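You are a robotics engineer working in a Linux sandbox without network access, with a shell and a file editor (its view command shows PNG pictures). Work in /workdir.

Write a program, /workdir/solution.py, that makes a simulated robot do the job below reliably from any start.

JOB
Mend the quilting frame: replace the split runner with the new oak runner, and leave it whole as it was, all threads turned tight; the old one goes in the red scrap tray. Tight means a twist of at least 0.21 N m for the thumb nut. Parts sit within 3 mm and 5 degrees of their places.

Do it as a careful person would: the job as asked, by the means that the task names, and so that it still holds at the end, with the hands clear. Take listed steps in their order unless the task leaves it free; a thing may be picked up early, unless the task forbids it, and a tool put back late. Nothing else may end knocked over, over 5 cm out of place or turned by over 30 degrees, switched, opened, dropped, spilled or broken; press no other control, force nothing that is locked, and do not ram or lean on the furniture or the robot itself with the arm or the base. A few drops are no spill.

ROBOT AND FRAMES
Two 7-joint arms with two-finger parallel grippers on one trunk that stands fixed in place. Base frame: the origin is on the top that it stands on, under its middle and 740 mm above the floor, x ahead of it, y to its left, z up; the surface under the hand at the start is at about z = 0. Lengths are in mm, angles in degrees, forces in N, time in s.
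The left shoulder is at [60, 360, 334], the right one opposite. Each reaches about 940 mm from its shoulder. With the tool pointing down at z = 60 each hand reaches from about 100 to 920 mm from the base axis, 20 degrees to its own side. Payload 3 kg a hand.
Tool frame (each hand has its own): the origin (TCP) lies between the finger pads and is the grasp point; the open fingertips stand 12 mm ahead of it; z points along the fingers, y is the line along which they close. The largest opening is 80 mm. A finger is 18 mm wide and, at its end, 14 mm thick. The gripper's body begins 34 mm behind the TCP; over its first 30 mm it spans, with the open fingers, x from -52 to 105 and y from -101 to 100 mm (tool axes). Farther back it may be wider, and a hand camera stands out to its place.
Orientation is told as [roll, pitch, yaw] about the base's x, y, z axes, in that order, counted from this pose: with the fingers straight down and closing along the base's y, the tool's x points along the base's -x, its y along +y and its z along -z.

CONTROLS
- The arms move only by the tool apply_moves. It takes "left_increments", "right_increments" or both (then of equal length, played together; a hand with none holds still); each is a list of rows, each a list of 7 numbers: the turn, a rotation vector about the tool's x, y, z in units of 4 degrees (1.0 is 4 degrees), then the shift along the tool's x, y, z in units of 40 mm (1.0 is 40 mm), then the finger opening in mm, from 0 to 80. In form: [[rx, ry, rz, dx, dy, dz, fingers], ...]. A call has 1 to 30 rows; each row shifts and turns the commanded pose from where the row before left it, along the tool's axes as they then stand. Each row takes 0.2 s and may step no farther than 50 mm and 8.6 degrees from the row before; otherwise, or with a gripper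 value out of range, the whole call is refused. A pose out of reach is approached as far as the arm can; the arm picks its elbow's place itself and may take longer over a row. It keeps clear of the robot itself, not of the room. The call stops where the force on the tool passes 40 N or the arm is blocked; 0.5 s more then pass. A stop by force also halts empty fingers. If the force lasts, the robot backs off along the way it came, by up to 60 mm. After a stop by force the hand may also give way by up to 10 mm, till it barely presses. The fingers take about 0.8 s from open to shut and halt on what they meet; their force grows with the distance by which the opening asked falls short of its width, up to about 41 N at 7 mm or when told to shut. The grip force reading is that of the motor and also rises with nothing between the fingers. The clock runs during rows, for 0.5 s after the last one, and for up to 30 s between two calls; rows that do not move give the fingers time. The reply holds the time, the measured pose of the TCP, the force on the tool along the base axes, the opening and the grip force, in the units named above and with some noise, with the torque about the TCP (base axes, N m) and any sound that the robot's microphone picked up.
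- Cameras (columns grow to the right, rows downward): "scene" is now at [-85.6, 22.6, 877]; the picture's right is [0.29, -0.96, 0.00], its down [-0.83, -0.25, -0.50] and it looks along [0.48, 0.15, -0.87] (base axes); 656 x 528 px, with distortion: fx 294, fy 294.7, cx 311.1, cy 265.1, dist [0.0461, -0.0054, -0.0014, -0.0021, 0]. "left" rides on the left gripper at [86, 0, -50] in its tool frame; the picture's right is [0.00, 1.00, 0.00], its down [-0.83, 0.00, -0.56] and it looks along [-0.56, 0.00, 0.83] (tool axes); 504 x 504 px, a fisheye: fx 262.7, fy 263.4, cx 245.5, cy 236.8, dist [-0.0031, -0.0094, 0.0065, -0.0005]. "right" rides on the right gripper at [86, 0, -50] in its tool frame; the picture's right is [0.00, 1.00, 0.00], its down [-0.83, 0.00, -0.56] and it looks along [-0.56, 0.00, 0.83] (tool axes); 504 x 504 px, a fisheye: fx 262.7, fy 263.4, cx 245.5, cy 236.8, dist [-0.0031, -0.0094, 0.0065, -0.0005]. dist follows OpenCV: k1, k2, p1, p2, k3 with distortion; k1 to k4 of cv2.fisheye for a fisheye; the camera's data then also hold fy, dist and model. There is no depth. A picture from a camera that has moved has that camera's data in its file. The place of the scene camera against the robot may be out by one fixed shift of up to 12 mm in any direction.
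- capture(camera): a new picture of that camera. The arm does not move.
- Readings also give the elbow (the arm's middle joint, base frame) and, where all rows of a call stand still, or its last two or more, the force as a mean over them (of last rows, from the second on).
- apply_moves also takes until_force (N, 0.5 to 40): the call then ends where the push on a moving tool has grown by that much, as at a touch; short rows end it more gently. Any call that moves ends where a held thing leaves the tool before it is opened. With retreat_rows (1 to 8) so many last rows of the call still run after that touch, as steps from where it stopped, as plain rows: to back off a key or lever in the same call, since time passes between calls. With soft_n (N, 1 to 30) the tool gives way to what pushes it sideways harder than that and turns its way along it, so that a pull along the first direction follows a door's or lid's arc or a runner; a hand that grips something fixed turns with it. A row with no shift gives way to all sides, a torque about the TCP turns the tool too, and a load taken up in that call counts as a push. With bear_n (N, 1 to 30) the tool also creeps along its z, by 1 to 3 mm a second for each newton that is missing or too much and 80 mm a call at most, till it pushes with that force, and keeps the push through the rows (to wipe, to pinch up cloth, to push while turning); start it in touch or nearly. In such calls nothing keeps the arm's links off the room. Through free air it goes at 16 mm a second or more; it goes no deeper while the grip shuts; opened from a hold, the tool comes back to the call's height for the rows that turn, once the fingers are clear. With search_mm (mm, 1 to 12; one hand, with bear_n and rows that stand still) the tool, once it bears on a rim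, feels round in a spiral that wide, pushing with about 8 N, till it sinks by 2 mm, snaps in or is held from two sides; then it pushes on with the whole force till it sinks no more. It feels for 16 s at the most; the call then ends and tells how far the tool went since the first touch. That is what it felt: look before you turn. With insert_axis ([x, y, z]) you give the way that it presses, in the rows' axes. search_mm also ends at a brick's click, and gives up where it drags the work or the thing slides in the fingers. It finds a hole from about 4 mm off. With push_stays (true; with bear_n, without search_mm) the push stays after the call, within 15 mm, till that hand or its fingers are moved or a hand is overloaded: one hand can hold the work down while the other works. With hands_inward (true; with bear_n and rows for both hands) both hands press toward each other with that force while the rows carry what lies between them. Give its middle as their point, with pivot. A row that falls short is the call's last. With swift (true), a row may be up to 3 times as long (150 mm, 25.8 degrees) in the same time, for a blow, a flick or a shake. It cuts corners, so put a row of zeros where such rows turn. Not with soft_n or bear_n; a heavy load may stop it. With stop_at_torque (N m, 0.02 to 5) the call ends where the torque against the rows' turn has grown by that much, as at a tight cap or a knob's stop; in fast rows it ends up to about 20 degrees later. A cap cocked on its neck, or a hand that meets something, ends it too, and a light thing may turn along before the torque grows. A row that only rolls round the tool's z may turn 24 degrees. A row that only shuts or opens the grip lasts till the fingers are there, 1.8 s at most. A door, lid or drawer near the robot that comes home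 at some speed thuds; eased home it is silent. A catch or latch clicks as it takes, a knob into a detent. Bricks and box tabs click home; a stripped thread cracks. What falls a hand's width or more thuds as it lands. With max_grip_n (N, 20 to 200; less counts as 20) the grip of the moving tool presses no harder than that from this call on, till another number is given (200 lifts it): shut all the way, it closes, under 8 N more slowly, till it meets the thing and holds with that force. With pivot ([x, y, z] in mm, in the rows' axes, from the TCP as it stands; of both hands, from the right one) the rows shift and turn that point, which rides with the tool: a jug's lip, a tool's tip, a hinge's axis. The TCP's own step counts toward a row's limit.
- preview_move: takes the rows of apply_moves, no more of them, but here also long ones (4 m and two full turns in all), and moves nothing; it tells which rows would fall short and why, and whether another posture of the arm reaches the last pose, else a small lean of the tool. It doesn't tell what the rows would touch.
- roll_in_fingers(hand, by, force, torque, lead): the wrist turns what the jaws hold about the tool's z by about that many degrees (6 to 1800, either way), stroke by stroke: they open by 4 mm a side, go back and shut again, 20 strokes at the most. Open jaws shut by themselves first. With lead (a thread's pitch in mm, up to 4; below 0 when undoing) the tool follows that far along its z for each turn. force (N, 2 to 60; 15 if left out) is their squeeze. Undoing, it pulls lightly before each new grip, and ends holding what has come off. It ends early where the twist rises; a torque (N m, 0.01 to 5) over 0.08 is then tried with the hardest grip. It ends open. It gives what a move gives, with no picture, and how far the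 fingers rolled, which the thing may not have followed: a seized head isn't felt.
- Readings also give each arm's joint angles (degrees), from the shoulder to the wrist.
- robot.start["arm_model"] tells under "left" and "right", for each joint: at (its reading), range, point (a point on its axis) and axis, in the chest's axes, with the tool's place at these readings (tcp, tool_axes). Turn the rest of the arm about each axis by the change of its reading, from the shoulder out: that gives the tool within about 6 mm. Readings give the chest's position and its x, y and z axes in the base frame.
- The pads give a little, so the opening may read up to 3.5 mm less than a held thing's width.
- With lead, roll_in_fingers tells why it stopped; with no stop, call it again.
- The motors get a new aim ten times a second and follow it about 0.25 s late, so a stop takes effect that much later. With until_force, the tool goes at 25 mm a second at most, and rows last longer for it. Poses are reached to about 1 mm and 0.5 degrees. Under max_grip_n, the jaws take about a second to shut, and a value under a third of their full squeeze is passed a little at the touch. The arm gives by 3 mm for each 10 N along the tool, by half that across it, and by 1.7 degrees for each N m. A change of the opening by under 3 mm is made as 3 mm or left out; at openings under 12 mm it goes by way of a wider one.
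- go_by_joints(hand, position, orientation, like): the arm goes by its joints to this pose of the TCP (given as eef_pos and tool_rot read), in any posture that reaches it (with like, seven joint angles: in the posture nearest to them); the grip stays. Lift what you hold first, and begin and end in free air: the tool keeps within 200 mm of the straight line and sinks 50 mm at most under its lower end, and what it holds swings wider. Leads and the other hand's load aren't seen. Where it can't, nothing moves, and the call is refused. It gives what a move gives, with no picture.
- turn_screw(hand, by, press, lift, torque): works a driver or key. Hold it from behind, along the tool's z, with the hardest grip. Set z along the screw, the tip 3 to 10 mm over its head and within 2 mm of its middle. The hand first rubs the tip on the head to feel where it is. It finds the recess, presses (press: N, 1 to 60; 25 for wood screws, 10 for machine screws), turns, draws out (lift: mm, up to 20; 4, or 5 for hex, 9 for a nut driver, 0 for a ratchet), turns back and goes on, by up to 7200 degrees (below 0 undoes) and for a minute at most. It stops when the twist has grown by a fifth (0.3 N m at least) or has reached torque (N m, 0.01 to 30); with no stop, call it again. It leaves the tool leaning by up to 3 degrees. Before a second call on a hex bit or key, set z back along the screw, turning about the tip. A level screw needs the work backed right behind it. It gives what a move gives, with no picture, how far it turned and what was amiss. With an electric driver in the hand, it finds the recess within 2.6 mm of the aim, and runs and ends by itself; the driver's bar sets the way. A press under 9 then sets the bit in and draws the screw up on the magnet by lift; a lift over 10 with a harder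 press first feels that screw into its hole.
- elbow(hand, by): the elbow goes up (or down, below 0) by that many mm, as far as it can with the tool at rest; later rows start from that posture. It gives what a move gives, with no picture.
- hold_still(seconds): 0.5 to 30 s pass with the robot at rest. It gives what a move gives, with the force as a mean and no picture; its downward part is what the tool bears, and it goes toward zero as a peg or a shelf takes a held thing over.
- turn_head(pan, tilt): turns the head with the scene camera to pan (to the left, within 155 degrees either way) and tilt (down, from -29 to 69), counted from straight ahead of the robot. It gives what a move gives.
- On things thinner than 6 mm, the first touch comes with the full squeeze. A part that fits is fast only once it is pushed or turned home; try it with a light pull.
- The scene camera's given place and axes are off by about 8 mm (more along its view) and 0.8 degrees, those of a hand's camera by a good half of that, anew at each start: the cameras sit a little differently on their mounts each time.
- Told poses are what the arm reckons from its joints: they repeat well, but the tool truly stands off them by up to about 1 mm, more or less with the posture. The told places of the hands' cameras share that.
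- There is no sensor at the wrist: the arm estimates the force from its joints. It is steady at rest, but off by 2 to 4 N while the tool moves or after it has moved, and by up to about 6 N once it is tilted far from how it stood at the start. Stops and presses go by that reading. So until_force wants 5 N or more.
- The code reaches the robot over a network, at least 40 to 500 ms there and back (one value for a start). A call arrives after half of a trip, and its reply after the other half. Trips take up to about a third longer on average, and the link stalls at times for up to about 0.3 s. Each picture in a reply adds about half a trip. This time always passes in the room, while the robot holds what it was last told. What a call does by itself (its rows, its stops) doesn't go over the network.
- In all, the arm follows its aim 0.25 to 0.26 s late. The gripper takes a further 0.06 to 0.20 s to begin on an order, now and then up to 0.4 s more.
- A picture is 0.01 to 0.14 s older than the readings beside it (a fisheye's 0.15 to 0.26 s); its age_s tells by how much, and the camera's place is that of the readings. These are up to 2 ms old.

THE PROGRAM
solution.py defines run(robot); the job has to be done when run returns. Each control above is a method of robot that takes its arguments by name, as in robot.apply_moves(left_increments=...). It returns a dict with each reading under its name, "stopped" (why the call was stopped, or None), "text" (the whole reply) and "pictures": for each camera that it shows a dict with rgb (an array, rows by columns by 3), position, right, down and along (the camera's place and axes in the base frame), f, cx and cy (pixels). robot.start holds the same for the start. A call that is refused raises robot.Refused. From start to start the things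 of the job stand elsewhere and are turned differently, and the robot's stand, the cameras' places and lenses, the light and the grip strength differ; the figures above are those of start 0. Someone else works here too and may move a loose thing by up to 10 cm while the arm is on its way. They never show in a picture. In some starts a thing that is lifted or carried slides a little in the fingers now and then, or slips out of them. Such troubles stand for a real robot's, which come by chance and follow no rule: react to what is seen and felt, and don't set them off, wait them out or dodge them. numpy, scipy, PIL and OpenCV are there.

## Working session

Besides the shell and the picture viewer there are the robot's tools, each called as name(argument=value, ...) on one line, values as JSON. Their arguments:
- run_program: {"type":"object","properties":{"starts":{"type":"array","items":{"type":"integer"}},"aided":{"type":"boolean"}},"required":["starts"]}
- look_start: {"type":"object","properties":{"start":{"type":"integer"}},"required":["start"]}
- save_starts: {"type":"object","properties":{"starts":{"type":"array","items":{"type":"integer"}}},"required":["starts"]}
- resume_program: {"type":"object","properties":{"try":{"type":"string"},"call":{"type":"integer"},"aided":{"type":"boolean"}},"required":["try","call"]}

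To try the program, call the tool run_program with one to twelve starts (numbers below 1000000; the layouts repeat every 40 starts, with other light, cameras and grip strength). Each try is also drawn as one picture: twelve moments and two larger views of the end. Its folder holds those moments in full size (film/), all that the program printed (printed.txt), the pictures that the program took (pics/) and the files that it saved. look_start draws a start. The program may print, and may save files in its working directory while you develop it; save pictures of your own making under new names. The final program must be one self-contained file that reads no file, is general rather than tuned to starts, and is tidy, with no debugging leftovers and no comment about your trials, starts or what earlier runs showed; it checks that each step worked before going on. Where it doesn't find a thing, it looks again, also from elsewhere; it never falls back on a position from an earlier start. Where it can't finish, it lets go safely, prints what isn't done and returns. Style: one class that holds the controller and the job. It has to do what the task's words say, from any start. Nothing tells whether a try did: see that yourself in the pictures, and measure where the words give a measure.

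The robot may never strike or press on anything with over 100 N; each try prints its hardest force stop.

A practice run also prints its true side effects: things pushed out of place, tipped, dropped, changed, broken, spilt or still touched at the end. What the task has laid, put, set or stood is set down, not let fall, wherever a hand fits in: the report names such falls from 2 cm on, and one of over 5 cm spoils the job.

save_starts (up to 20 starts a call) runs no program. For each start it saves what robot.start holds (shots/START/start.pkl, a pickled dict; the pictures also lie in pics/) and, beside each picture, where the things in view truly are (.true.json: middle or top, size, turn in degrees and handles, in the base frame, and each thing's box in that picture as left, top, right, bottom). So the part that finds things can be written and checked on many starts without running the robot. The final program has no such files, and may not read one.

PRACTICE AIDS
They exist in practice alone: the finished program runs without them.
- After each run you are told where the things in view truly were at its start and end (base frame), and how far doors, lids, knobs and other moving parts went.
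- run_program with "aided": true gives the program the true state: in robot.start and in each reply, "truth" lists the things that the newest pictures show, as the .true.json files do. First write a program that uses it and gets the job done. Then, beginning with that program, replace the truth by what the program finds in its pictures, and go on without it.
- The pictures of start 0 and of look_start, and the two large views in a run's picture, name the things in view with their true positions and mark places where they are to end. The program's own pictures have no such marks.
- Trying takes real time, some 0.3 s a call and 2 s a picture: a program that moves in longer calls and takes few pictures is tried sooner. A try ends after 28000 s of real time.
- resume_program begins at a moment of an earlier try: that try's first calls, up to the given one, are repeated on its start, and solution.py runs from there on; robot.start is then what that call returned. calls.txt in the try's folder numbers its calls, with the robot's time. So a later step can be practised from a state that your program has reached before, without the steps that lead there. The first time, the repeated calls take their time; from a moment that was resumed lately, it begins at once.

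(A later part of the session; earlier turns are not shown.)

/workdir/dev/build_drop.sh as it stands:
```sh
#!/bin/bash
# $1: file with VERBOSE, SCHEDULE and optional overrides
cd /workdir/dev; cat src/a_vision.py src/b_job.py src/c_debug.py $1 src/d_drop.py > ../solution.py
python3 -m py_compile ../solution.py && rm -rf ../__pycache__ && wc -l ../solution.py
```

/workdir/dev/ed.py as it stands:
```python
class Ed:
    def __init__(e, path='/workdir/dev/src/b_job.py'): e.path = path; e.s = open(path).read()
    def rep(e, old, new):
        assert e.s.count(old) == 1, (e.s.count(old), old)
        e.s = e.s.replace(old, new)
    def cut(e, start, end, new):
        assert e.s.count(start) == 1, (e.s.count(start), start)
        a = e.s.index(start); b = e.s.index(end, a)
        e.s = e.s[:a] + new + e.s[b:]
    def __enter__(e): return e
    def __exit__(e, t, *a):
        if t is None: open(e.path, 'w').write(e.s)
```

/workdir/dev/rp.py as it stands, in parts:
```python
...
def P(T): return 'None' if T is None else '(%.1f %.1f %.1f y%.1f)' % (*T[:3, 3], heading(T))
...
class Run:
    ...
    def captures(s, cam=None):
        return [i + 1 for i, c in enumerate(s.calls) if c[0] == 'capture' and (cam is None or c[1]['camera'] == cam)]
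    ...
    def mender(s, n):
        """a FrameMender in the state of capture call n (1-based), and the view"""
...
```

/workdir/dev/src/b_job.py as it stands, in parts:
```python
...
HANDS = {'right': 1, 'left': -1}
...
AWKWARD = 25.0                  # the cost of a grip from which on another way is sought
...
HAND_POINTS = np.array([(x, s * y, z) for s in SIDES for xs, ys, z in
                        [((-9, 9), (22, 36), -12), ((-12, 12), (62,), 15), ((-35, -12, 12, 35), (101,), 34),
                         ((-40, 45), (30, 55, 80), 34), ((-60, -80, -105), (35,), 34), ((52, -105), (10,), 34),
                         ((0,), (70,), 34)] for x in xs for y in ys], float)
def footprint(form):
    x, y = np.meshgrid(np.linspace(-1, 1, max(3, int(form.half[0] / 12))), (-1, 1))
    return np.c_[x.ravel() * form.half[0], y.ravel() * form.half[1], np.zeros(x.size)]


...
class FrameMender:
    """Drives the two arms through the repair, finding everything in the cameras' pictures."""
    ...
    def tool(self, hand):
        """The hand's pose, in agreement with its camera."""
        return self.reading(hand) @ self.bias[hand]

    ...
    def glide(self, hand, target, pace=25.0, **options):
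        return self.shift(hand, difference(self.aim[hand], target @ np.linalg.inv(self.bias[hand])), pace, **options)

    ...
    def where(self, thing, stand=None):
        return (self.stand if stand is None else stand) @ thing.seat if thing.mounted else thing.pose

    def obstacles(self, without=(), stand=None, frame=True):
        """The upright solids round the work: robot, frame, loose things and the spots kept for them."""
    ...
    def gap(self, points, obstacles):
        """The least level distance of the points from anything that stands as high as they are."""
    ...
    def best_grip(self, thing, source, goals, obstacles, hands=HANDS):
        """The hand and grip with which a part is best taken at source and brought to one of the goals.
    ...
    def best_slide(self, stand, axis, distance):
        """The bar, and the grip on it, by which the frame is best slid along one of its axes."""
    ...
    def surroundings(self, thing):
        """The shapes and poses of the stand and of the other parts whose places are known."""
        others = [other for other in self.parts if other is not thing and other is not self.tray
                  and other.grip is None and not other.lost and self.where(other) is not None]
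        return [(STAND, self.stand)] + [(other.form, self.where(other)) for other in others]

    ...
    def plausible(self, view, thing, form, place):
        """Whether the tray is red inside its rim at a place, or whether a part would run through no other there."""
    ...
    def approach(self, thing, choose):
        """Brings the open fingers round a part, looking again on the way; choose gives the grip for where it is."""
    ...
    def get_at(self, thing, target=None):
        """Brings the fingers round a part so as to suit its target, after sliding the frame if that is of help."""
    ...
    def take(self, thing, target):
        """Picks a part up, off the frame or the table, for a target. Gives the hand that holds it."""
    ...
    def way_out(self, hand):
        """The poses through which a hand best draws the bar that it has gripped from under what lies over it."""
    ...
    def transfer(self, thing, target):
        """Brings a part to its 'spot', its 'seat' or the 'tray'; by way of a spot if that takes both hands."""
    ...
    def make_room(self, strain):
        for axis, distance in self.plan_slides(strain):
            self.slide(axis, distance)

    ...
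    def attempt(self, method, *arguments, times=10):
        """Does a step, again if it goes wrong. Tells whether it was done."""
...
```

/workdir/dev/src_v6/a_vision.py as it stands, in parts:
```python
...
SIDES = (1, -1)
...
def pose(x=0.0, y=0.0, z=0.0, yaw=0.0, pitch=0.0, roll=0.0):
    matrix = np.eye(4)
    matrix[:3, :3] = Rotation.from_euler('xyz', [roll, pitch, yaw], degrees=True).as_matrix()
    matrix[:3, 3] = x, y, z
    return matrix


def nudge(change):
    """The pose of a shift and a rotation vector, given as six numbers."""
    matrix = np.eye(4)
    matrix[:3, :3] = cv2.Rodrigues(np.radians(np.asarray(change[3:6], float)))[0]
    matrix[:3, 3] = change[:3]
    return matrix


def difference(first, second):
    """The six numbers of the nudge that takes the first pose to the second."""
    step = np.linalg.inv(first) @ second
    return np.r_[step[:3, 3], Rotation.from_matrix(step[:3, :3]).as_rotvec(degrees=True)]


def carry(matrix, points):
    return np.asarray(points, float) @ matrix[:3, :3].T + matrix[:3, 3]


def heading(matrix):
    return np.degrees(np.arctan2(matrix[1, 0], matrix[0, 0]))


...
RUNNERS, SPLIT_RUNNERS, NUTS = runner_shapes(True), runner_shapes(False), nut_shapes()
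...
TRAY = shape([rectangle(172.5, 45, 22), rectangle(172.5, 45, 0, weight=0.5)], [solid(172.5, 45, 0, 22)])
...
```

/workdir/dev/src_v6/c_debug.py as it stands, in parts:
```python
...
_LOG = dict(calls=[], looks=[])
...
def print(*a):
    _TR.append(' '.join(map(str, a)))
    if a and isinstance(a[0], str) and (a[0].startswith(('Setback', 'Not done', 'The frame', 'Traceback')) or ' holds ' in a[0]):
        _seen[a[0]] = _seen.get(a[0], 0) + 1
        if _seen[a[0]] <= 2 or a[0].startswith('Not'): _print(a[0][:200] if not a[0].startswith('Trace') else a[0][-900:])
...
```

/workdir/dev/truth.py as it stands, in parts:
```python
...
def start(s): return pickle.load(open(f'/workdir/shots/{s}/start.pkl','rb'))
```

```bash
cd /workdir/runs; grep -a -A45 "DROP" 016_start22/trace.txt | head -70 | cut -c1-190
```

```text
DROP #80 thumb nut 2 spot near
  230.5 #83   let_go right 0 -> None (393.4 -48.4 131.1 y-115.7) F[1.8, -0.8, 0.6] w34.6
Setback: thumb nut 2 slipped out of the fingers.
  230.5 #83  >transfer thumb nut 2 spot
  230.5 #83   >take thumb nut 2 spot
  230.5 #83    >find_lost thumb nut 2
  239.7 #87     see_frame view 30 -> True (271.9 13.8 0.4 y5.5)
  245.7 #90     see_frame view 30 -> True (272.5 14.0 0.3 y5.6)
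  251.6 #93     see_frame view 30 -> True (272.3 14.0 -0.0 y5.5)
CAND ['r180 fit(290.3 -41.3 -1.2 y-3.5) s0.75 n94 d0.53', 'r0 fit(294.0 -40.7 -1.4 y-0.4) s0.80 n64 d0.98']
  251.6 #93    find_lost -> None 
FOUND #93 thumb nut 2 roll 180 (290.3 -41.3 -1.2 y-3.5) [ 0. -1.] mid [290. -41.   7.] truth [290.0, -42.0, 8.0] size [28.0, 28.0, 16.0] yaw 132.0 tilt 180 err 1.4
  251.6 #93    keep_spot thumb nut 2 -> None (372.3 -206.0 0.0 y0.0)
  251.6 #93    plan_slides f -> [[0,30],[1,30]] 
  251.6 #93    >slide 0 30
  288.9 #97     see_frame view -> True (272.1 13.9 0.2 y5.6)
  288.9 #97     see_mounted view stretcher 1 [1,1,0.10,0.05] -> fit(396.6 25.9 68.2 y95.5) s0.92 n170 d0.11 
  305.1 #111    settle right (396.6 25.9 99.2 y95.5) -> None [ 0.1  -0.11 -0.94  0.28 -0.01 -0.22]
  307.9 #112    touch_down right 83.21 8.00 -> 82.24 (396.6 26.0 82.2 y95.6) F[2.5, 0.9, 1.9] w44.5
  313.4 #115    >sight_frame
  319.6 #119     see_frame view 250 -> True (299.8 15.9 0.1 y5.7)
  319.6 #119    sight_frame -> None 
  319.6 #119   slide -> None 
  319.6 #119   >slide 1 30
  323.9 #123    see_frame view -> True (299.8 15.8 -0.0 y5.6)
  323.9 #123    see_mounted view sound runner [1,1,0.10,0.05] -> fit(292.0 93.4 50.0 y5.6) s0.97 n215 d0.15 
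  327.6 #127    see_frame view -> True (300.1 16.0 -0.2 y5.6)
  327.6 #127    see_mounted view sound runner [1,1,0.10,0.05] -> fit(292.4 93.5 49.8 y5.6) s0.97 n215 d0.13 
  330.8 #129    settle right (292.4 93.5 84.8 y5.6) -> None [-0.11  0.19 -0.36  0.33 -0.07  0.06]
  333.7 #130    touch_down right 68.80 8.00 -> 68.66 (292.4 93.4 68.7 y5.5) F[0.2, -0.3, 1.5] w44.0
  338.0 #133    >sight_frame
  342.7 #137     see_frame view 250 -> True (297.4 45.0 -0.1 y5.6)
  342.7 #137    sight_frame -> None 
  342.7 #137   slide -> None 
  350.7 #141    recognise view (290.3 -41.3 0.0 y-3.5) 130 2.00 0 [10,10,1.50,0.10] f -> fit(290.9 -41.3 0.1 y-3.1) s0.84 n17 d1.04 
  350.7 #141   see_loose view thumb nut 2 -> True 
  355.1 #145    recognise view (290.9 -41.3 0.0 y-3.1) 130 2.00 0 [10,10,1.50,0.10] f -> fit(218.3 -64.4 -0.1 y-3.0) s0.44 n21 d2.02 
  355.1 #145   see_loose view thumb nut 2 -> False 
  355.1 #145   >find_lost thumb nut 2
  364.2 #149    see_frame view 30 -> True (297.4 44.4 0.2 y5.6)
  370.1 #152    see_frame view 30 -> True (298.1 44.0 0.8 y5.6)
  376.1 #155    see_frame view 30 -> True (297.8 44.3 0.2 y5.7)
CAND ['r180 fit(290.6 -41.3 0.4 y0.5) s0.88 n44 d0.65', 'r180 fit(395.2 -0.2 61.2 y0.2) s0.41 n87 d0.56']
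  376.1 #155   find_lost -> None 
FOUND #155 thumb nut 2 roll 180 (290.6 -41.3 0.4 y0.5) [1. 0.] mid [291. -42.   8.] truth [290.0, -42.0, 8.0] size [28.0, 28.0, 16.0] yaw 132.0 tilt 180 err 0.9
  401.7 #159    recognise view (290.6 -41.3 0.0 y0.5) 130 2.00 0 [10,10,1.50,0.10] f -> fit(290.9 -41.6 -0.0 y1.1) s0.80 n12 d1.04 
```

```bash
cd /workdir/runs; grep -a "FOUND.*roll 90" 014_*/trace.txt 015_*/trace.txt | cut -c1-170 | awk -F: '{c[$1]++; if (c[$1]<=2) print}'; grep -a -B12 -A3 "held thing left" 016_start15/trace.txt | cut -c1-200; cat 015_start7/calls.txt | sed -n 1,5p; ls -la --time-style=full-iso 016_*/trace.txt
```

```text
014_start1/trace.txt:FOUND #234 new runner roll 90 (132.1 171.4 -0.7 y-105.5) [-0. -0.] mid [132. 171.  14.] truth [133.0, 171.0, 15.0] size [300.0, 30.0, 18.0] yaw -106.
014_start1/trace.txt:FOUND #252 new runner roll 90 (132.1 171.3 -0.7 y-105.5) [-0. -0.] mid [132. 171.  14.] truth [133.0, 171.0, 15.0] size [300.0, 30.0, 18.0] yaw -106.
014_start3/trace.txt:FOUND #419 thumb nut 1 roll 90 (376.6 -301.7 0.4 y-98.2) [-1. -1.] mid [ 377. -302.   14.] truth [379.0, -300.0, 14.0] size [28.0, 28.0, 16.0] yaw 80
014_start3/trace.txt:FOUND #432 thumb nut 1 roll 90 (377.4 -301.6 -0.1 y-99.8) [ 1. -2.] mid [ 377. -301.   14.] truth [379.0, -300.0, 14.0] size [28.0, 28.0, 16.0] yaw 8
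015_start1/trace.txt:FOUND #174 thumb nut 3 roll 90 (195.2 -46.2 -0.2 y-92.6) [1. 1.] mid [195. -46.  14.] truth [196.0, -46.0, 14.0] size [28.0, 28.0, 16.0] yaw 87.0 til
015_start1/trace.txt:FOUND #264 thumb nut 3 roll 90 (152.9 121.7 0.2 y-153.9) [0. 2.] mid [152. 121.  14.] truth [153.0, 121.0, 14.0] size [28.0, 28.0, 16.0] yaw 25.0 til
015_start12/trace.txt:FOUND #461 split runner roll 90 (550.6 37.1 -0.4 y-86.9) [-0.  0.] mid [551.  37.  15.] truth [551.0, 38.0, 15.0] size [300.0, 30.0, 18.0] yaw 93.0 
015_start12/trace.txt:FOUND #532 split runner roll 90 (470.3 -401.6 -0.5 y12.2) [1. 0.] mid [ 470. -402.   15.] truth [470.0, -401.0, 15.0] size [300.0, 30.0, 18.0] yaw 1
015_start13/trace.txt:FOUND #307 split runner roll 90 (572.5 35.1 18.0 y53.8) [-1. -0.] mid [572.  35.  33.] truth [572.0, 35.0, 33.0] size [300.0, 30.0, 18.0] yaw 54.0 t
015_start13/trace.txt:FOUND #374 split runner roll 90 (456.7 -336.7 -0.3 y15.9) [ 0. -0.] mid [ 457. -337.   15.] truth [456.0, -338.0, 15.0] size [300.0, 30.0, 18.0] yaw
015_start7/trace.txt:FOUND #580 new runner roll 90 (503.0 260.2 -0.7 y97.0) [-0.  0.] mid [503. 260.  14.] truth [502.0, 261.0, 15.0] size [300.0, 30.0, 18.0] yaw 97.0 ti
015_start7/trace.txt:FOUND #632 new runner roll 90 (312.7 -193.6 -0.0 y-19.7) [ 0. -0.] mid [ 313. -194.   15.] truth [312.0, -193.0, 15.0] size [300.0, 30.0, 18.0] yaw -
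015_start9/trace.txt:FOUND #136 thumb nut 2 roll 90 (560.8 114.0 0.6 y135.7) [-1.  3.] mid [560. 114.  14.] truth [560.0, 114.0, 14.0] size [28.0, 28.0, 16.0] yaw -47.0 t
CAND ['r180 fit(705.1 -337.6 -0.7 y18.5) s0.93 n484 d0.22', 'r0 fit(705.1 -337.6 -0.6 y18.5) s0.41 n263 d0.27']
  998.1 #485   find_lost -> None 
FOUND #485 new runner roll 180 (705.1 -337.6 -0.7 y18.5) [1. 0.] no truth
 1034.2 #489    recognise view (705.1 -337.6 0.0 y18.5) 130 2.00 40 [10,10,1.50,0.10] f -> fit(705.8 -337.3 -1.1 y18.4) s0.96 n118 d0.97 
 1034.2 #489   see_loose view new runner -> True 
 1038.2 #493    recognise view (705.8 -337.3 0.0 y18.4) 130 2.00 40 [10,10,1.50,0.10] f -> fit(706.2 -337.2 -0.7 y18.4) s0.92 n106 d0.86 
 1038.2 #493   see_loose view new runner -> True 
 1053.0 #507   settle right (744.1 -324.6 34.3 y18.4) -> None [-0.33  0.21 -0.08  0.12 -0.09 -0.27]
 1055.6 #508   touch_down right 18.25 8.00 -> 18.03 (744.5 -324.7 18.0 y18.7) F[-0.4, -1.4, -0.6] w44.5
 1058.1 #511   follow view new runner -> None [-41.09   0.59 -18.41   0.1   -0.1   -0.34] looks [-41.44   0.59 -18.34   0.09  -0.12  -0.33]
 1058.1 #511   way_out right -> [] OUT None
 1060.2 #512   draw_off right (744.8 -324.7 30.3 y18.7) 8.00 -> None (744.9 -325.0 31.3 y18.7) F[0.5, -1.8, -1.7] w30.2
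 1061.0 #513   !! apply_moves stopped in row 1 (right hand): the held thing left the tool; the commanded pose is now the measured one []
 1062.3 #514   let_go right 0 -> None (744.7 -325.1 35.8 y18.7) F[-0.1, -0.4, -1.1] w37.0
Setback: new runner slipped out of the fingers.
 1062.3 #514 >transfer new runner seat
1 2.7 s go_by_joints
2 4.8 s go_by_joints
3 5.0 s capture
4 11.7 s go_by_joints
5 12.6 s apply_moves
-rw-r--r-- 1 agent agent 47050 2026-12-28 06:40:53.274175105 +0000 016_start12/trace.txt
-rw-r--r-- 1 agent agent 25490 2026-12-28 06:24:32.172810994 +0000 016_start13/trace.txt
-rw-r--r-- 1 agent agent 17611 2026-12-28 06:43:41.163012546 +0000 016_start14/trace.txt
-rw-r--r-- 1 agent agent 46548 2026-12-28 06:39:08.529635295 +0000 016_start15/trace.txt
-rw-r--r-- 1 agent agent 27099 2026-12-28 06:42:59.120873808 +0000 016_start22/trace.txt
-rw-r--r-- 1 agent agent 41277 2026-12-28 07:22:24.679719458 +0000 016_start7/trace.txt
```

```bash
cd /workdir/dev; cat > t.py <<'E'
from rp import *
R = Run('016_start22')
m, v = R.mender(97)
t = m.nuts[1]
print([(p.name, P(p.pose), P(p.spot)) for p in m.parts])
def choose(stand=None):
    return m.best_grip(t, t.pose, [], m.obstacles([t], stand))
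print(choose().cost)
for axis in (0, 1):
    for d in range(-210, 211, 30):
        if not d: continue
        s = m.stand @ nudge(d * np.eye(6)[axis]); b = m.best_slide(m.stand, axis, d)
        print(axis, d, 'slide %.1f' % b.cost, b.hand, b.bar.name, 'then %.1f' % choose(s).cost)
E
python3 t.py
```

```text
[('thumb nut 1', '(633.0 -185.9 0.7 y-149.0)', 'None'), ('thumb nut 2', '(290.3 -41.3 -1.2 y-3.5)', '(372.3 -206.0 0.0 y0.0)'), ('thumb nut 3', 'None', '(712.6 -206.2 0.0 y0.0)'), ('thumb nut 4', 'None', '(312.6 -206.2 0.0 y0.0)'), ('stretcher 1', 'None', '(472.6 -166.2 0.0 y162.9)'), ('stretcher 2', 'None', '(272.6 233.8 0.0 y-174.6)'), ('sound runner', 'None', 'None'), ('split runner', 'None', 'None'), ('new runner', '(582.7 15.6 0.0 y-89.0)', 'None'), ('scrap tray', '(696.1 26.6 0.0 y-82.5)', 'None')]
107.88445064463048
0 -210 slide 451.8 right stretcher 1 then 0.2
0 -180 slide 439.0 right stretcher 1 then 55.5
0 -150 slide 421.6 right stretcher 1 then 121.0
0 -120 slide 403.9 right stretcher 1 then 99.5
0 -90 slide 275.6 right stretcher 1 then 126.8
0 -60 slide 129.6 right stretcher 1 then 101.5
0 -30 slide 1.0 right stretcher 1 then 107.9
0 30 slide 0.0 right stretcher 1 then 108.0
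0 60 slide 0.0 right stretcher 1 then 112.4
0 90 slide 22.1 right stretcher 1 then 115.8
0 120 slide 163.4 right stretcher 1 then 117.1
0 150 slide 139.9 right stretcher 1 then 110.9
0 180 slide 160.6 right stretcher 1 then 104.3
0 210 slide 169.7 right stretcher 1 then 44.2
1 -210 slide 222.7 right sound runner then 18.6
1 -180 slide 194.0 right sound runner then 86.0
1 -150 slide 165.3 right sound runner then 91.5
1 -120 slide 162.3 right sound runner then 109.1
1 -90 slide 153.3 right sound runner then 101.9
1 -60 slide 152.3 right split runner then 106.0
1 -30 slide 92.9 right split runner then 98.8
1 30 slide 0.0 right sound runner then 97.4
1 60 slide 0.0 right sound runner then 109.6
1 90 slide 87.0 right sound runner then 18.0
1 120 slide 151.3 right sound runner then 0.0
1 150 slide 168.3 right split runner then 0.0
1 180 slide 172.5 right split runner then 0.0
1 210 slide 310.0 right split runner then 0.0
```

```bash
cd /workdir/dev; python3 - <<'E'
from ed import Ed
with Ed() as e:
    # spots count only where spots are chosen
    e.rep('''    def obstacles(self, without=(), stand=None, frame=True):
        """The upright solids round the work: robot, frame, loose things and the spots kept for them."""''',
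          '''    def obstacles(self, without=(), stand=None, frame=True, spots=False):
        """The upright solids round the work: robot, frame, loose things and, if asked, the spots kept for them."""''')
    e.rep("places = [self.where(thing, stand) if lies and not thing.lost else None, thing.spot]",
          "places = [self.where(thing, stand) if lies and not thing.lost else None, thing.spot if spots else None]")
    e.rep("""        obstacles = self.obstacles([thing])
        grid =""", """        obstacles = self.obstacles([thing], spots=True)
        grid =""")
    # end grips for all loose bars
    e.rep("""        farthest = max(0, thing.form.half[0] - (12 if thing.fallen and not thing.form.round else 90))
        offsets = sorted((offset for offset in range(-120, 121, 20) if abs(offset) <= farthest), key=abs)
""", """        loose = source is thing.pose and not thing.mounted
        farthest = max(0, thing.form.half[0] - (10 if loose else 90))
        offsets = sorted((offset for offset in range(-140, 141, 20) if abs(offset) <= farthest), key=abs)
""")
    e.rep("""            cost = abs(offset) / 15 + (0 if hand in self.calibrated else 1) + 0.2 * self.resting[hand]
""", """            cost = abs(offset) / 15 + 10 * (abs(offset) > OFF_CENTRE)
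            cost += (hand not in self.calibrated) + 0.2 * self.resting[hand]
""")
    e.rep("by_its_end = abs(thing.grip[0, 3]) > 70", "by_its_end = abs(thing.grip[0, 3]) > OFF_CENTRE")
    e.rep("TIP = 38.0 ", "OFF_CENTRE = 70.0               # a bar that is held farther from its middle is laid down and taken anew\nTIP = 38.0 ")
    # overlap helper
    e.cut("        spine = carry(place", "    def see_loose", """        around = self.surroundings(thing)
        spine = carry(place, np.linspace([-0.8, 0, 1], [0.8, 0, 1], 9) * form.half)
        props = around + [(TRAY, self.tray.pose)] * (self.tray.pose is not None)
        borne = place[2, 3] < 8 or depth_in(props, carry(place, footprint(form)), 9).max() > 0
        return borne and np.mean(depth_in(around, spine, [4, 4, 1]) > 0) < 0.4

""")
    e.rep('''"""Whether the tray is red inside its rim at a place, or whether a part would run through no other there."""''',
          '''"""Whether the tray is red inside its rim at a place; whether a part is borne there and runs through nothing."""''')
    e.rep("def distance_from(mask):", '''def depth_in(placed, points, margin):
    """How deep each point lies in any of the shapes, each with its pose, if they are grown by a margin."""
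    return np.max([(body.half + margin - np.abs(carry(np.linalg.inv(at), points) - body.middle)).min(1)
                   for form, at in placed for body in form.solids], 0)


def distance_from(mask):''')
    e.cut("        solids = [(body, np.linalg.inv(at))", "    def draw_off", """        options = []
        for side, tilt, way in product(SIDES, (0, 8, 16, 24), range(0, 161, 20)):
            end = self.tool(hand) @ thing.grip @ pose(-side * half[0])
            path = [end @ pose(pitch=-side * tilt * share) @ pose(side * (half[0] + way * share)) @ hold
                    for share in np.linspace(0, 1, 8)]
            swept = np.vstack([carry(tool, points) for tool in path + [pose(z=z) @ path[-1] for z in range(9, 73, 9)]])
            depth = max(0, -3 - swept[:, 2].min(), depth_in(self.surroundings(thing), swept, [5, 5, -1]).max())
            options.append((depth + way / 100 + tilt / 20, path if way or tilt else []))
        return min(options, key=lambda option: option[0])[1]

""")
    e.rep("""            if not thing.fallen or self.glide(hand, above, 3.0, until_force=10.0):
""", """            roomy = choice.cost < AWKWARD / 2 and not thing.fallen
            if roomy or self.glide(hand, above, 3.0, until_force=10.0):
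""")
    e.rep("""            if thing.fallen:
                self.barred""", """            if not thing.mounted:
                self.barred""")
    e.cut("    def get_at(self", "    def take(self", '''    def get_at(self, thing, target=None):
        """Brings the fingers round a part so as to suit its target, after moving what is in the way."""
        def choose(stand=None, gone=()):
            obstacles = self.obstacles([thing, *gone] + [self.tray] * (target == 'tray'), stand)
            goals = [] if target is None or thing.form.roll else self.goals(thing, target, stand)
            return self.best_grip(thing, self.where(thing, stand), goals, obstacles)

        def strain(stand):
            cost = choose(stand).cost
            return cost if cost < 2 * AWKWARD else 5 * AWKWARD

        for other in self.nuts + self.stretchers + [self.new]:
            lies = other is not thing and not (other.mounted or other.lost)
            if lies and choose().cost > max(AWKWARD, choose(gone=[other]).cost + AWKWARD / 2):
                if self.best_grip(other, other.pose, [], self.obstacles([other])).cost < AWKWARD:
                    self.transfer(other, 'spot')
        if choose().cost > AWKWARD and not thing.fallen:
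            self.make_room(strain)
        return self.approach(thing, choose)

''')
    e.rep("        raise RuntimeError(f'{thing.name} was not found')", "        raise LookupError(f'{thing.name} was not found')")
    e.cut("    def attempt(self", "    def work", '''    def attempt(self, method, *arguments, times=10):
        """Does a step, again if it goes wrong; a search of the whole table counts for five. Tells if it was done."""
        while times > 0:
            try:
                method(*arguments)
                return True
            except (RuntimeError, LookupError, self.robot.Refused) as trouble:
                print(f'Setback: {trouble}.')
                times -= 5 if isinstance(trouble, LookupError) else 1
        return False

''')
E
cat > s_tip.py <<'E'
VERBOSE = False
def SCHEDULE(thing, target, rng): return []
def _end(self, off):
    old = FrameMender.best_grip
    def bg(self, thing, source, goals, obstacles, hands=HANDS):
        c = old(self, thing, source, goals, obstacles, hands)
        if thing is self.new and source is thing.pose and thing.grip is None and self.force:
            c.grip = pose(off, 0, -19, heading(c.grip)); c.tool = source @ np.linalg.inv(c.grip)
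        return c
    FrameMender.best_grip = bg
    self.force = True
    try: self.transfer(self.new, 'spot')
    finally: FrameMender.best_grip = old
def _steps(self):
    return [('find', self.prepare, ()), ('new', self.transfer, (self.new, 'spot')), ('a', _end, (self, 140)), ('a', _end, (self, -140))]
FrameMender.steps = _steps
_oa = FrameMender.attempt
FrameMender.attempt = lambda self, m, *a, times=2: _oa(self, m, *a, times=times)
E
./build_drop.sh s_tip.py; cat > t.py <<'E'
from rp import *
import time
for run, n in (('015_start5', 466), ('015_start6', 721), ('015_start11', 720), ('015_start6', 348), ('016_start12', 402), ('016_start15', 309), ('016_start13', 275)):
    R = Run(run)
    c = [k for k in R.captures() if k >= n][0]
    m, v = R.mender(c)
    for t in m.parts:
        if t.forms is not NUTS and t is not m.tray and t is not m.split and not t.mounted and t.pose is not None:
            print(run, c, t.name, P(t.pose), 'plaus', m.plausible(v, t, t.form, t.pose))
            if t.grip is None:
                ch = m.best_grip(t, t.pose, [], m.obstacles([t]))
                print('  grip', ch.hand, P(ch.tool), P(ch.grip), ch.cost, 'gap', m.gap(carry(ch.tool, HAND_POINTS), m.obstacles([t])))
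                t.grip = ch.grip; m.held[ch.hand] = t; m.tool = lambda h: ch.tool; h = ch.hand
                p = m.way_out(h); g = t.grip; t.grip = None; del m.tool
            else: h = v.name; m.held[h] = t; p = m.way_out(h); g = t.grip
            print('  out', difference(p[0] @ g, p[-1] @ g) if p else None)
E
python3 t.py; grep -n -E "^(22[0-9]|23[0-6]) " /workdir/runs/014_start1/calls.txt
```

```text
1849 ../solution.py
015_start5 466 thumb nut 1 (142.8 61.7 0.2 y-133.1) plaus True
  grip right (142.8 61.7 15.2 y180.0) (0.0 0.0 -15.0 y0.0) 0.20205036757024702 gap 22.075143740059602
  out None
015_start5 466 thumb nut 2 (200.9 122.8 0.5 y-103.0) plaus True
  grip right (200.9 122.8 15.5 y60.0) (0.0 0.0 -15.0 y0.0) 0.027644239190897518 gap 22.095139903218296
  out None
015_start5 466 thumb nut 3 (382.9 43.6 0.6 y107.0) plaus True
  grip right (382.9 43.6 15.6 y60.0) (0.0 0.0 -15.0 y0.0) 0.01712642518217949 gap 13.157669943920716
  out None
015_start5 466 thumb nut 4 (522.4 142.5 0.3 y-76.7) plaus True
  grip left (522.4 142.5 15.3 y-30.0) (0.0 0.0 -15.0 y0.0) 0.0037581232073017876 gap 15.254116081124891
  out None
015_start5 466 stretcher 1 (302.5 82.4 -0.1 y17.2) plaus True
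  grip right (302.5 82.4 14.9 y17.2) (0.0 0.0 -15.0 y0.0) 0.0883454054795829 gap 47.12756090204096
  out None
015_start5 466 stretcher 2 (463.3 409.1 41.9 y4.4) plaus True
  out [-60.  -0.   0.  -0.   0.   0.]
015_start5 466 new runner (263.1 -19.5 0.0 y3.5) plaus True
  grip right (263.1 -19.5 19.0 y3.5) (0.0 0.0 -19.0 y0.0) 0.11149070526111218 gap 34.54556326979446
  out None
015_start6 721 thumb nut 1 (503.6 22.1 1.1 y-127.0) plaus True
  grip right (503.6 22.1 16.1 y-150.0) (0.0 0.0 -15.0 y0.0) 0.039850638512151815 gap 31.827720984521225
  out None
015_start6 721 thumb nut 2 (503.8 102.1 0.6 y67.3) plaus True
  grip left (503.8 102.1 15.6 y-30.0) (0.0 0.0 -15.0 y0.0) 0.0003004338677375813 gap 31.752976409827486
  out None
015_start6 721 thumb nut 3 (512.6 -144.5 0.6 y-159.3) plaus True
  grip right (512.6 -144.5 15.6 y180.0) (0.0 0.0 -15.0 y0.0) 0.06929359407377428 gap 32.93128079878365
  out None
015_start6 721 thumb nut 4 (344.2 201.4 0.5 y43.7) plaus True
  grip left (344.2 201.4 15.5 y-30.0) (0.0 0.0 -15.0 y0.0) 0.0017100345471947663 gap 93.13794841750143
  out None
015_start6 721 stretcher 2 (332.2 -31.3 0.0 y38.8) plaus True
  grip right (410.1 31.3 15.0 y-141.2) (100.0 0.0 -15.0 y180.0) 97.68657977664375 gap -8.71181919929304
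  out [157.35   0.    37.86   0.    -8.    -0.  ]
015_start11 720 thumb nut 1 (686.9 -214.0 0.2 y-169.6) plaus True
  grip right (686.9 -214.0 15.2 y0.0) (0.0 0.0 -15.0 y0.0) 0.026059372147591648 gap 20.597323741047703
  out None
015_start11 720 thumb nut 2 (633.8 -148.9 0.6 y-51.2) plaus True
  grip right (633.8 -148.9 15.6 y30.0) (0.0 0.0 -15.0 y0.0) 0.01976640750487827 gap 27.933420217922457
  out None
015_start11 720 thumb nut 3 (249.5 146.7 0.1 y146.2) plaus True
  grip right (249.5 146.7 15.1 y60.0) (0.0 0.0 -15.0 y0.0) 0.018829987474354357 gap 13.438424908307027
  out None
015_start11 720 thumb nut 4 (317.1 181.8 0.4 y52.2) plaus True
  grip left (317.1 181.8 15.4 y-120.0) (0.0 0.0 -15.0 y0.0) 0.006607832519096121 gap 41.763053228393616
  out None
015_start11 720 stretcher 1 (294.1 -205.6 35.3 y22.5) plaus True
  grip left (342.9 -186.4 68.1 y-157.5) (60.0 0.0 -15.0 y180.0) 4.012529377252869 gap 28.211840696002355
  out [137.55   0.    35.07  -0.    -8.     0.  ]
015_start11 720 stretcher 2 (517.3 -257.6 0.2 y12.2) plaus True
  grip right (517.3 -257.6 15.2 y12.2) (0.0 0.0 -15.0 y0.0) 0.0006022670309660498 gap 23.01263871460852
  out None
015_start6 348 thumb nut 1 (503.6 22.1 1.1 y-127.0) plaus True
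  grip left (503.6 22.1 16.1 y-150.0) (0.0 0.0 -15.0 y0.0) 0.14283344687902685 gap 29.839030450431167
  out None
015_start6 348 thumb nut 2 (503.8 102.1 0.6 y67.3) plaus True
  grip left (503.8 102.1 15.6 y-60.0) (0.0 0.0 -15.0 y0.0) 0.022900433867737633 gap 14.027072834099656
  out None
015_start6 348 thumb nut 3 (512.6 -144.5 0.6 y-159.3) plaus True
  grip left (512.6 -144.5 15.6 y180.0) (0.0 0.0 -15.0 y0.0) 0.18121977952071702 gap 31.148014510699312
  out None
015_start6 348 thumb nut 4 (344.2 201.4 0.5 y43.7) plaus True
  grip right (344.2 201.4 15.5 y60.0) (0.0 0.0 -15.0 y0.0) 0.00647543297241266 gap 81.68886102499098
  out None
015_start6 348 stretcher 1 (382.7 -75.9 65.4 y83.2) plaus True
  grip left (379.5 -97.5 77.5 y-96.8) (-20.0 0.0 -15.0 y180.0) 1.3342527241033715 gap 15.275657340144335
  out None
015_start6 348 new runner (580.8 5.3 0.0 y-90.4) plaus True
  grip left (580.8 5.3 19.0 y-90.4) (0.0 0.0 -19.0 y0.0) 0.02974814220079432 gap 28.23602524702955
  out None
016_start12 402 thumb nut 1 (715.6 -204.8 0.7 y-174.5) plaus True
  grip right (715.6 -204.8 15.7 y90.0) (0.0 0.0 -15.0 y0.0) 0.00397829382265391 gap 47.456256466791366
  out None
016_start12 402 thumb nut 2 (194.7 155.3 0.9 y154.0) plaus True
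  grip left (194.7 155.3 15.9 y-60.0) (0.0 0.0 -15.0 y0.0) 75.22272190643676 gap 4.880340239744264
  out [-20.  -0.   0.   0.   0.   0.]
016_start12 402 thumb nut 3 (247.7 96.9 0.8 y158.1) plaus True
  grip left (247.7 96.9 15.8 y-60.0) (0.0 0.0 -15.0 y0.0) 93.17204594562786 gap -10.451496126614856
  out [-120.    0.    0.    0.    0.    0.]
016_start12 402 thumb nut 4 (185.3 56.6 0.4 y24.2) plaus True
  grip left (185.3 56.6 15.4 y-120.0) (0.0 0.0 -15.0 y0.0) 99.54199688895017 gap -11.348079768490432
  out [-20.   0.   0.   0.   0.  -0.]
016_start12 402 stretcher 1 (535.4 23.3 0.3 y113.1) plaus True
  out [ 34.11   0.    41.9    0.   -16.     0.  ]
016_start12 402 new runner (595.5 7.2 0.0 y-84.0) plaus True
  grip right (595.5 7.2 19.0 y96.0) (0.0 0.0 -19.0 y180.0) 0.02620883317096687 gap 18.923849375069405
  out None
016_start15 309 thumb nut 1 (614.0 -134.4 0.9 y-141.4) plaus True
  grip right (614.0 -134.4 15.9 y60.0) (0.0 0.0 -15.0 y0.0) 0.01991905146721879 gap 17.131475056539777
  out None
016_start15 309 thumb nut 2 (633.3 -215.3 0.6 y-152.0) plaus True
  grip right (633.3 -215.3 15.6 y60.0) (0.0 0.0 -15.0 y0.0) 0.0039216852017918595 gap 31.866311676712616
  out None
016_start15 309 thumb nut 3 (713.4 -215.3 0.6 y-177.6) plaus True
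  grip right (713.4 -215.3 15.6 y60.0) (0.0 0.0 -15.0 y0.0) 0.0005701015810691103 gap 31.866311676712616
  out None
016_start15 309 thumb nut 4 (532.9 106.4 0.5 y-121.6) plaus True
  grip right (532.9 106.4 15.5 y90.0) (0.0 0.0 -15.0 y0.0) 0.004800174888877251 gap 11.561222551147507
  out None
016_start15 309 stretcher 1 (506.7 77.9 0.3 y92.2) plaus True
  out [160.   0.   0.  -0.   0.  -0.]
016_start15 309 new runner (576.2 23.0 0.0 y70.0) plaus True
  grip right (576.2 23.0 19.0 y70.0) (0.0 0.0 -19.0 y0.0) 0.028829495705735297 gap 50.10374320807003
  out None
016_start13 278 thumb nut 1 (700.8 -203.7 0.3 y-174.1) plaus True
  grip right (700.8 -203.7 15.3 y60.0) (0.0 0.0 -15.0 y0.0) 0.009816734557499927 gap 34.654746251779585
  out None
016_start13 278 thumb nut 2 (280.2 197.6 0.3 y-115.2) plaus True
  grip right (280.2 197.6 15.3 y120.0) (0.0 0.0 -15.0 y0.0) 0.0007139701156721401 gap 14.875566415867087
  out None
016_start13 278 thumb nut 3 (180.0 175.7 0.3 y151.3) plaus True
  grip right (180.0 175.7 15.3 y120.0) (0.0 0.0 -15.0 y0.0) 0.017119199220039405 gap 21.837718776201243
  out None
016_start13 278 thumb nut 4 (361.5 255.0 0.6 y18.0) plaus True
  grip left (361.5 255.0 15.6 y-30.0) (0.0 0.0 -15.0 y0.0) 0.021604068643081575 gap 49.7312337828554
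  out None
016_start13 278 stretcher 1 (539.8 60.2 -0.0 y91.2) plaus True
  grip right (540.6 20.2 15.0 y91.2) (40.0 0.0 -15.0 y0.0) 92.9902642045128 gap -10.045764706750374
  out [160.   0.   0.   0.   0.   0.]
016_start13 278 new runner (582.2 19.3 0.0 y-85.2) plaus True
  grip right (590.7 -80.3 19.0 y94.8) (100.0 0.0 -19.0 y180.0) 16.698385254479515 gap 16.212989730508667
  out [40.  0.  0.  0.  0.  0.]
220:220 362.5 s apply_moves
221:221 364.3 s apply_moves
222:222 368.5 s apply_moves
223:223 370.0 s apply_moves
224:224 371.0 s apply_moves
225:225 372.1 s apply_moves
226:226 374.2 s go_by_joints
227:227 375.1 s apply_moves
228:228 375.2 s capture
229:229 379.4 s go_by_joints
230:230 380.2 s apply_moves
231:231 380.4 s capture
232:232 384.8 s go_by_joints
233:233 385.6 s apply_moves
234:234 385.8 s capture
235:235 420.0 s go_by_joints
236:236 421.1 s apply_moves
```

```bash
cd /workdir/dev; cat > t.py <<'E'
from rp import *
for run, n in (('016_start12', 402), ('016_start15', 309)):
    R = Run(run)
    c = [k for k in R.captures() if k >= n][0]
    m, v = R.mender(c)
    t = m.stretchers[0]; h = v.name; m.held[h] = t
    print(P(m.stand), difference(m.stand, m.tool(h) @ t.grip))
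    pts = np.array(list(product(np.linspace(-1, 1, 25), SIDES, (0, 2)))) * t.form.half
    for z in range(0, 73, 9):
        T = pose(z=z) @ m.tool(h)
        print(z, [('%.1f' % depth_in([s], carry(T @ t.grip, pts), [5, 5, -1]).max(), '%.1f' % depth_in([s], carry(T, HAND_POINTS), [5, 5, -1]).max()) for s in m.surroundings(t)])
E
python3 t.py; grep -a -B22 "OUT \[" /workdir/runs/016_start15/trace.txt | cut -c1-180 | head -40
```

```text
(303.3 40.2 0.8 y33.8) [ 183.21 -143.22   -0.41    0.03    0.11   79.32]
0 [('-23.6', '-3.0'), ('-118.6', '-109.3'), ('-251.7', '-267.8'), ('-186.6', '-193.4'), ('-270.4', '-185.0'), ('-254.7', '-179.4'), ('-88.6', '-162.0'), ('-37.4', '-6.0'), ('2.5', '2.2')]
9 [('-23.6', '-8.6'), ('-118.6', '-109.3'), ('-251.7', '-267.8'), ('-186.6', '-193.4'), ('-270.4', '-185.0'), ('-254.7', '-179.4'), ('-88.6', '-162.0'), ('-28.4', '-6.0'), ('7.5', '4.1')]
18 [('-23.6', '-17.0'), ('-118.6', '-109.3'), ('-251.7', '-267.8'), ('-186.6', '-193.4'), ('-270.4', '-185.0'), ('-254.7', '-179.4'), ('-88.6', '-162.0'), ('-19.7', '-6.0'), ('-1.5', '-4.2')]
27 [('-23.6', '-17.0'), ('-118.6', '-109.3'), ('-251.7', '-267.8'), ('-186.6', '-193.4'), ('-270.4', '-185.0'), ('-254.7', '-179.4'), ('-88.6', '-162.0'), ('-19.7', '-8.6'), ('-10.5', '-13.2')]
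36 [('-23.6', '-17.0'), ('-118.6', '-109.3'), ('-251.7', '-267.8'), ('-186.6', '-193.4'), ('-270.4', '-185.0'), ('-254.7', '-179.4'), ('-88.6', '-162.0'), ('-19.6', '-17.6'), ('-19.4', '-22.2')]
45 [('-23.6', '-17.0'), ('-118.6', '-109.3'), ('-251.7', '-267.8'), ('-186.6', '-193.4'), ('-270.4', '-185.0'), ('-254.7', '-179.4'), ('-88.6', '-162.0'), ('-19.6', '-26.6'), ('-28.4', '-31.2')]
54 [('-23.6', '-17.0'), ('-118.6', '-109.3'), ('-251.7', '-267.8'), ('-186.6', '-193.4'), ('-270.4', '-185.0'), ('-254.7', '-179.4'), ('-88.6', '-162.0'), ('-19.6', '-35.5'), ('-37.3', '-40.2')]
63 [('-25.4', '-17.6'), ('-118.6', '-109.3'), ('-251.7', '-267.8'), ('-186.6', '-193.4'), ('-270.4', '-185.0'), ('-254.7', '-179.4'), ('-88.6', '-162.0'), ('-19.6', '-41.6'), ('-46.3', '-49.2')]
72 [('-25.4', '-26.6'), ('-118.6', '-109.3'), ('-251.7', '-267.8'), ('-186.6', '-193.4'), ('-270.4', '-185.0'), ('-254.7', '-179.4'), ('-88.6', '-162.0'), ('-19.6', '-41.6'), ('-55.3', '-58.2')]
(246.7 150.9 -0.9 y21.5) [ 214.98 -163.12    1.02   -0.09   -0.     70.79]
0 [('-51.2', '-12.2'), ('-115.7', '-92.8'), ('-192.7', '-172.0'), ('-170.8', '-157.8'), ('1.4', '-9.8'), ('-270.9', '-207.4'), ('-110.7', '-171.2'), ('-51.7', '-15.2'), ('-8.8', '-13.1')]
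9 [('-51.2', '-12.2'), ('-115.7', '-92.8'), ('-192.7', '-172.0'), ('-170.8', '-157.8'), ('6.4', '-9.8'), ('-270.9', '-207.4'), ('-110.7', '-171.2'), ('-51.7', '-15.2'), ('-8.8', '-19.9')]
18 [('-51.2', '-18.6'), ('-115.7', '-92.8'), ('-192.7', '-172.0'), ('-170.8', '-157.8'), ('-2.6', '-9.8'), ('-270.9', '-207.4'), ('-110.7', '-171.2'), ('-51.7', '-15.2'), ('-8.8', '-19.9')]
27 [('-51.2', '-26.2'), ('-115.7', '-92.8'), ('-192.7', '-172.0'), ('-170.8', '-157.8'), ('-11.5', '-14.5'), ('-270.9', '-207.4'), ('-110.7', '-171.2'), ('-51.7', '-15.2'), ('-10.2', '-19.9')]
36 [('-51.2', '-26.2'), ('-115.7', '-92.8'), ('-192.7', '-172.0'), ('-170.8', '-157.8'), ('-20.5', '-23.5'), ('-270.9', '-207.4'), ('-110.7', '-171.2'), ('-51.7', '-18.6'), ('-19.2', '-22.1')]
45 [('-51.2', '-26.2'), ('-115.7', '-92.8'), ('-192.7', '-172.0'), ('-170.8', '-157.8'), ('-29.5', '-32.5'), ('-270.9', '-207.4'), ('-110.7', '-171.2'), ('-51.7', '-27.6'), ('-28.2', '-31.1')]
54 [('-51.2', '-26.2'), ('-115.7', '-92.8'), ('-192.7', '-172.0'), ('-170.8', '-157.8'), ('-38.5', '-41.4'), ('-270.9', '-207.4'), ('-110.7', '-171.2'), ('-51.7', '-36.6'), ('-37.1', '-40.0')]
63 [('-51.2', '-26.2'), ('-115.7', '-96.3'), ('-192.7', '-172.0'), ('-170.8', '-157.8'), ('-47.5', '-50.3'), ('-270.9', '-207.4'), ('-110.7', '-171.2'), ('-51.7', '-45.6'), ('-46.1', '-49.0')]
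72 [('-51.2', '-27.6'), ('-115.7', '-105.3'), ('-192.7', '-172.0'), ('-170.8', '-157.8'), ('-56.5', '-59.3'), ('-270.9', '-207.4'), ('-110.7', '-171.2'), ('-51.7', '-52.3'), ('-55.1', '-58.0')]
  604.0 #270   find_lost -> None 
FOUND #270 stretcher 1 roll 0 (507.2 77.7 -0.6 y92.3) [-2. -0.] mid [507.  78.   6.] truth [507.0, 78.0, 7.0] size [224.0, 28.0, 14.0] yaw 92.0 tilt 0 err 0.6
  604.0 #270   keep_spot stretcher 1 -> None (452.4 -195.3 0.0 y179.0)
  604.0 #270   plan_slides f -> [[1,180]] 
  604.0 #270   >slide 1 180
  630.2 #274    see_frame view -> True (312.8 -15.2 0.2 y21.5)
  630.2 #274    see_mounted view split runner [1,1,0.10,0.05] -> fit(341.5 -87.7 50.2 y21.5) s0.89 n187 d0.23 
  633.5 #278    see_frame view -> True (312.9 -15.1 0.5 y21.5)
  633.5 #278    see_mounted view split runner [1,1,0.10,0.05] -> fit(341.6 -87.6 50.5 y21.5) s0.88 n186 d0.20 
  639.2 #283    settle right (341.6 -87.6 85.5 y21.5) -> None [-0.03  0.21 -0.07 -0.11 -0.34  0.03]
  641.7 #284    touch_down right 69.48 8.00 -> 68.64 (341.8 -87.4 68.6 y21.5) F[-1.1, -0.8, 0.3] w43.5
  650.2 #287    >sight_frame
  654.4 #291     see_frame view 250 -> True (246.7 150.9 -0.9 y21.5)
  654.4 #291    sight_frame -> None 
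  654.4 #291   slide -> None 
  660.0 #295    recognise view (507.2 77.7 0.0 y92.3) 130 2.00 40 [10,10,1.50,0.10] f -> fit(506.6 77.8 -0.1 y92.2) s0.97 n177 d0.20 
  660.0 #295   see_loose view stretcher 1 -> True 
  664.2 #299    recognise view (506.6 77.8 0.0 y92.2) 130 2.00 40 [10,10,1.50,0.10] f -> fit(506.7 77.9 0.3 y92.2) s0.98 n178 d0.12 
  664.2 #299   see_loose view stretcher 1 -> True 
  671.2 #305   settle right (507.5 57.9 31.3 y92.2) -> None [-0.25  0.08 -0.36  0.18 -0.01 -0.04]
  673.9 #306   touch_down right 15.29 8.00 -> 15.05 (507.4 57.9 15.0 y92.3) F[-0.5, -0.3, 0.9] w44.5
  676.5 #309   follow view stretcher 1 -> None [ 20.     0.35 -14.74   0.05  -0.17  -0.09] looks [ 20.01   0.34 -14.72   0.02  -0.18  -0.09]
  676.5 #309   way_out right -> [(507.3 57.8 15.0 y92.3),(507.3 56.8 20.5 y92.3),(507.4 55.4 25.9 y92.3),(507.4 53.7 31.2 y92.3)] OUT [ -9.68   0.    45.55  -0.   -24.     0.  ]
```

```bash
cd /workdir/dev; python3 - <<'E'
from ed import Ed
with Ed() as e:
    e.rep("SIDES, (0, 2)))) * half\n", "SIDES, (0, 2)))) * (half + [7, 0, 0])\n")
    e.rep("depth = max(0, -3 - swept[:, 2].min(), depth_in(self.surroundings(thing), swept, [5, 5, -1]).max())", "depth = max(0, -5 - swept[:, 2].min(), depth_in(self.surroundings(thing), swept, -1.5).max())")
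E
cat > t.py <<'E'
from rp import *
for run, n in (('015_start5', 466), ('015_start6', 726), ('015_start11', 724), ('015_start6', 348), ('016_start12', 402), ('016_start15', 309), ('016_start13', 275)):
    R = Run(run)
    c = [k for k in R.captures() if k >= n][0]
    m, v = R.mender(c)
    for t in m.stretchers + [m.new]:
        if not t.mounted and t.pose is not None:
            if t.grip is None:
                ch = m.best_grip(t, t.pose, [], m.obstacles([t]))
                t.grip = ch.grip; m.held[ch.hand] = t; m.tool = lambda h: ch.tool; h = ch.hand
                p = m.way_out(h); g = t.grip; t.grip = None; del m.tool
            else: h = v.name; m.held[h] = t; p = m.way_out(h); g = t.grip
            print(run, t.name, P(t.pose), '  out', difference(p[0] @ g, p[-1] @ g) if p else None)
E
python3 t.py; ./build_drop.sh s_tip.py
```

```text
015_start5 stretcher 1 (302.5 82.4 -0.1 y17.2)   out None
015_start5 stretcher 2 (463.3 409.1 41.9 y4.4)   out [-60.  -0.   0.  -0.   0.   0.]
015_start5 new runner (263.1 -19.5 0.0 y3.5)   out None
015_start6 stretcher 2 (276.1 -139.9 22.0 y36.3)   out [-1.09 -0.   15.59  0.   -8.    0.  ]
015_start11 stretcher 1 (294.9 -205.4 35.4 y22.6)   out [100.  -0.  -0.   0.   0.  -0.]
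015_start11 stretcher 2 (517.3 -257.6 0.2 y12.2)   out None
015_start6 stretcher 1 (382.7 -75.9 65.4 y83.2)   out None
015_start6 new runner (580.8 5.3 0.0 y-90.4)   out None
016_start12 stretcher 1 (535.4 23.3 0.3 y113.1)   out [18.72  0.   18.37  0.   -8.    0.  ]
016_start12 new runner (595.5 7.2 0.0 y-84.0)   out None
016_start15 stretcher 1 (506.7 77.9 0.3 y92.2)   out None
016_start15 new runner (576.2 23.0 0.0 y70.0)   out None
016_start13 stretcher 1 (539.8 60.2 -0.0 y91.2)   out [-140.    0.    0.    0.    0.    0.]
016_start13 new runner (582.2 19.3 0.0 y-85.2)   out None
1849 ../solution.py
```

resume_program(try="014_start1", call=234, aided=true)

```text
start 1: the program crashed; ended at 386 s after 0 calls; force stops 0; side effects: none; picture: runs/017_start1/film.png
truly, at the start (base frame, mm): frame stand middle [331.0, -171.0, 48.0], turned -43.0 degrees; oak runner middle [384.0, -114.0, 59.0], turned -43.0 degrees; oak runner middle [594.0, 30.0, 9.0], turned 89.0 degrees; frame stretcher middle [240.0, -86.0, 75.0], turned 47.0 degrees; frame stretcher middle [423.0, -256.0, 75.0], turned 47.0 degrees; thumb nut middle [186.0, -143.0, 90.0], turned -43.0 degrees; thumb nut middle [293.0, -29.0, 90.0], turned -43.0 degrees; thumb nut middle [370.0, -314.0, 90.0], turned -43.0 degrees; thumb nut middle [476.0, -199.0, 90.0], turned -43.0 degrees; split runner middle [278.0, -228.0, 59.0], turned -43.0 degrees; scrap tray top [696.0, 17.0, 4.0], turned 7.0 degrees; red scrap tray middle [696.0, 17.0, 11.0], turned 7.0 degrees; quilting frame leaflet middle [659.0, 331.0, 133.0], turned -1.0 degrees; blue doll quilt middle [988.0, 148.0, 22.0], its own corners [[986.0, 60.0, 3.0], [923.0, 177.0, 3.0], [1006.0, 267.0, 9.0], [975.0,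 142.0, 72.0]], 27% lying open
truly, at the end (base frame, mm): frame stand middle [371.0, -129.0, 48.0], turned -43.0 degrees; oak runner middle [424.0, -72.0, 59.0], turned -43.0 degrees; oak runner middle [133.0, 171.0, 15.0], turned -106.0 degrees; frame stretcher middle [280.0, -43.0, 75.0], turned 47.0 degrees; frame stretcher middle [462.0, -214.0, 75.0], turned 47.0 degrees; thumb nut middle [226.0, -100.0, 90.0], turned -43.0 degrees; thumb nut middle [333.0, 14.0, 90.0], turned -43.0 degrees; thumb nut middle [515.0, -157.0, 90.0], turned -43.0 degrees; split runner middle [318.0, -186.0, 59.0], turned -43.0 degrees; scrap tray top [696.0, 17.0, 4.0], turned 7.0 degrees; red doll quilt middle [-174.0, 123.0, 19.0], its own corners [[-168.0, 118.0, 3.0], [-229.0, 204.0, 14.0], [-91.0, 172.0, 30.0], [-86.0, 44.0, 3.0]], 34% lying open
Traceback (most recent call last):
  File "solution.py", line 1754, in run
    _LOG['start'] = dict(robot.start); m = FrameMender(robot)
                                           ~~~~~~~~~~~^^^^^^^
  File "solution.py", line 517, in __init__
    self.mount = {hand: np.linalg.inv(self.reading(hand)) @ view_of(self.state['pictures'][hand], np.zeros(6)).told
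                                                                    ~~~~~~~~~~~~~~~~~~~~~~^^^^^^
KeyError: 'left'
```

```bash
cd /workdir/dev; cat >> s_tip.py <<'E'
_oi = FrameMender.__init__
def _init(self, robot):
    if 'left' not in robot.start.get('pictures', {}) or 'right' not in robot.start['pictures']:
        pics = {c: robot.capture(camera=c)['pictures'][c] for c in ('left', 'right')}
        robot.start = {**robot.start, 'pictures': pics}
        _LOG['start'] = dict(robot.start)
    _oi(self, robot)
FrameMender.__init__ = _init
E
./build_drop.sh s_tip.py
```

```text
1857 ../solution.py
```

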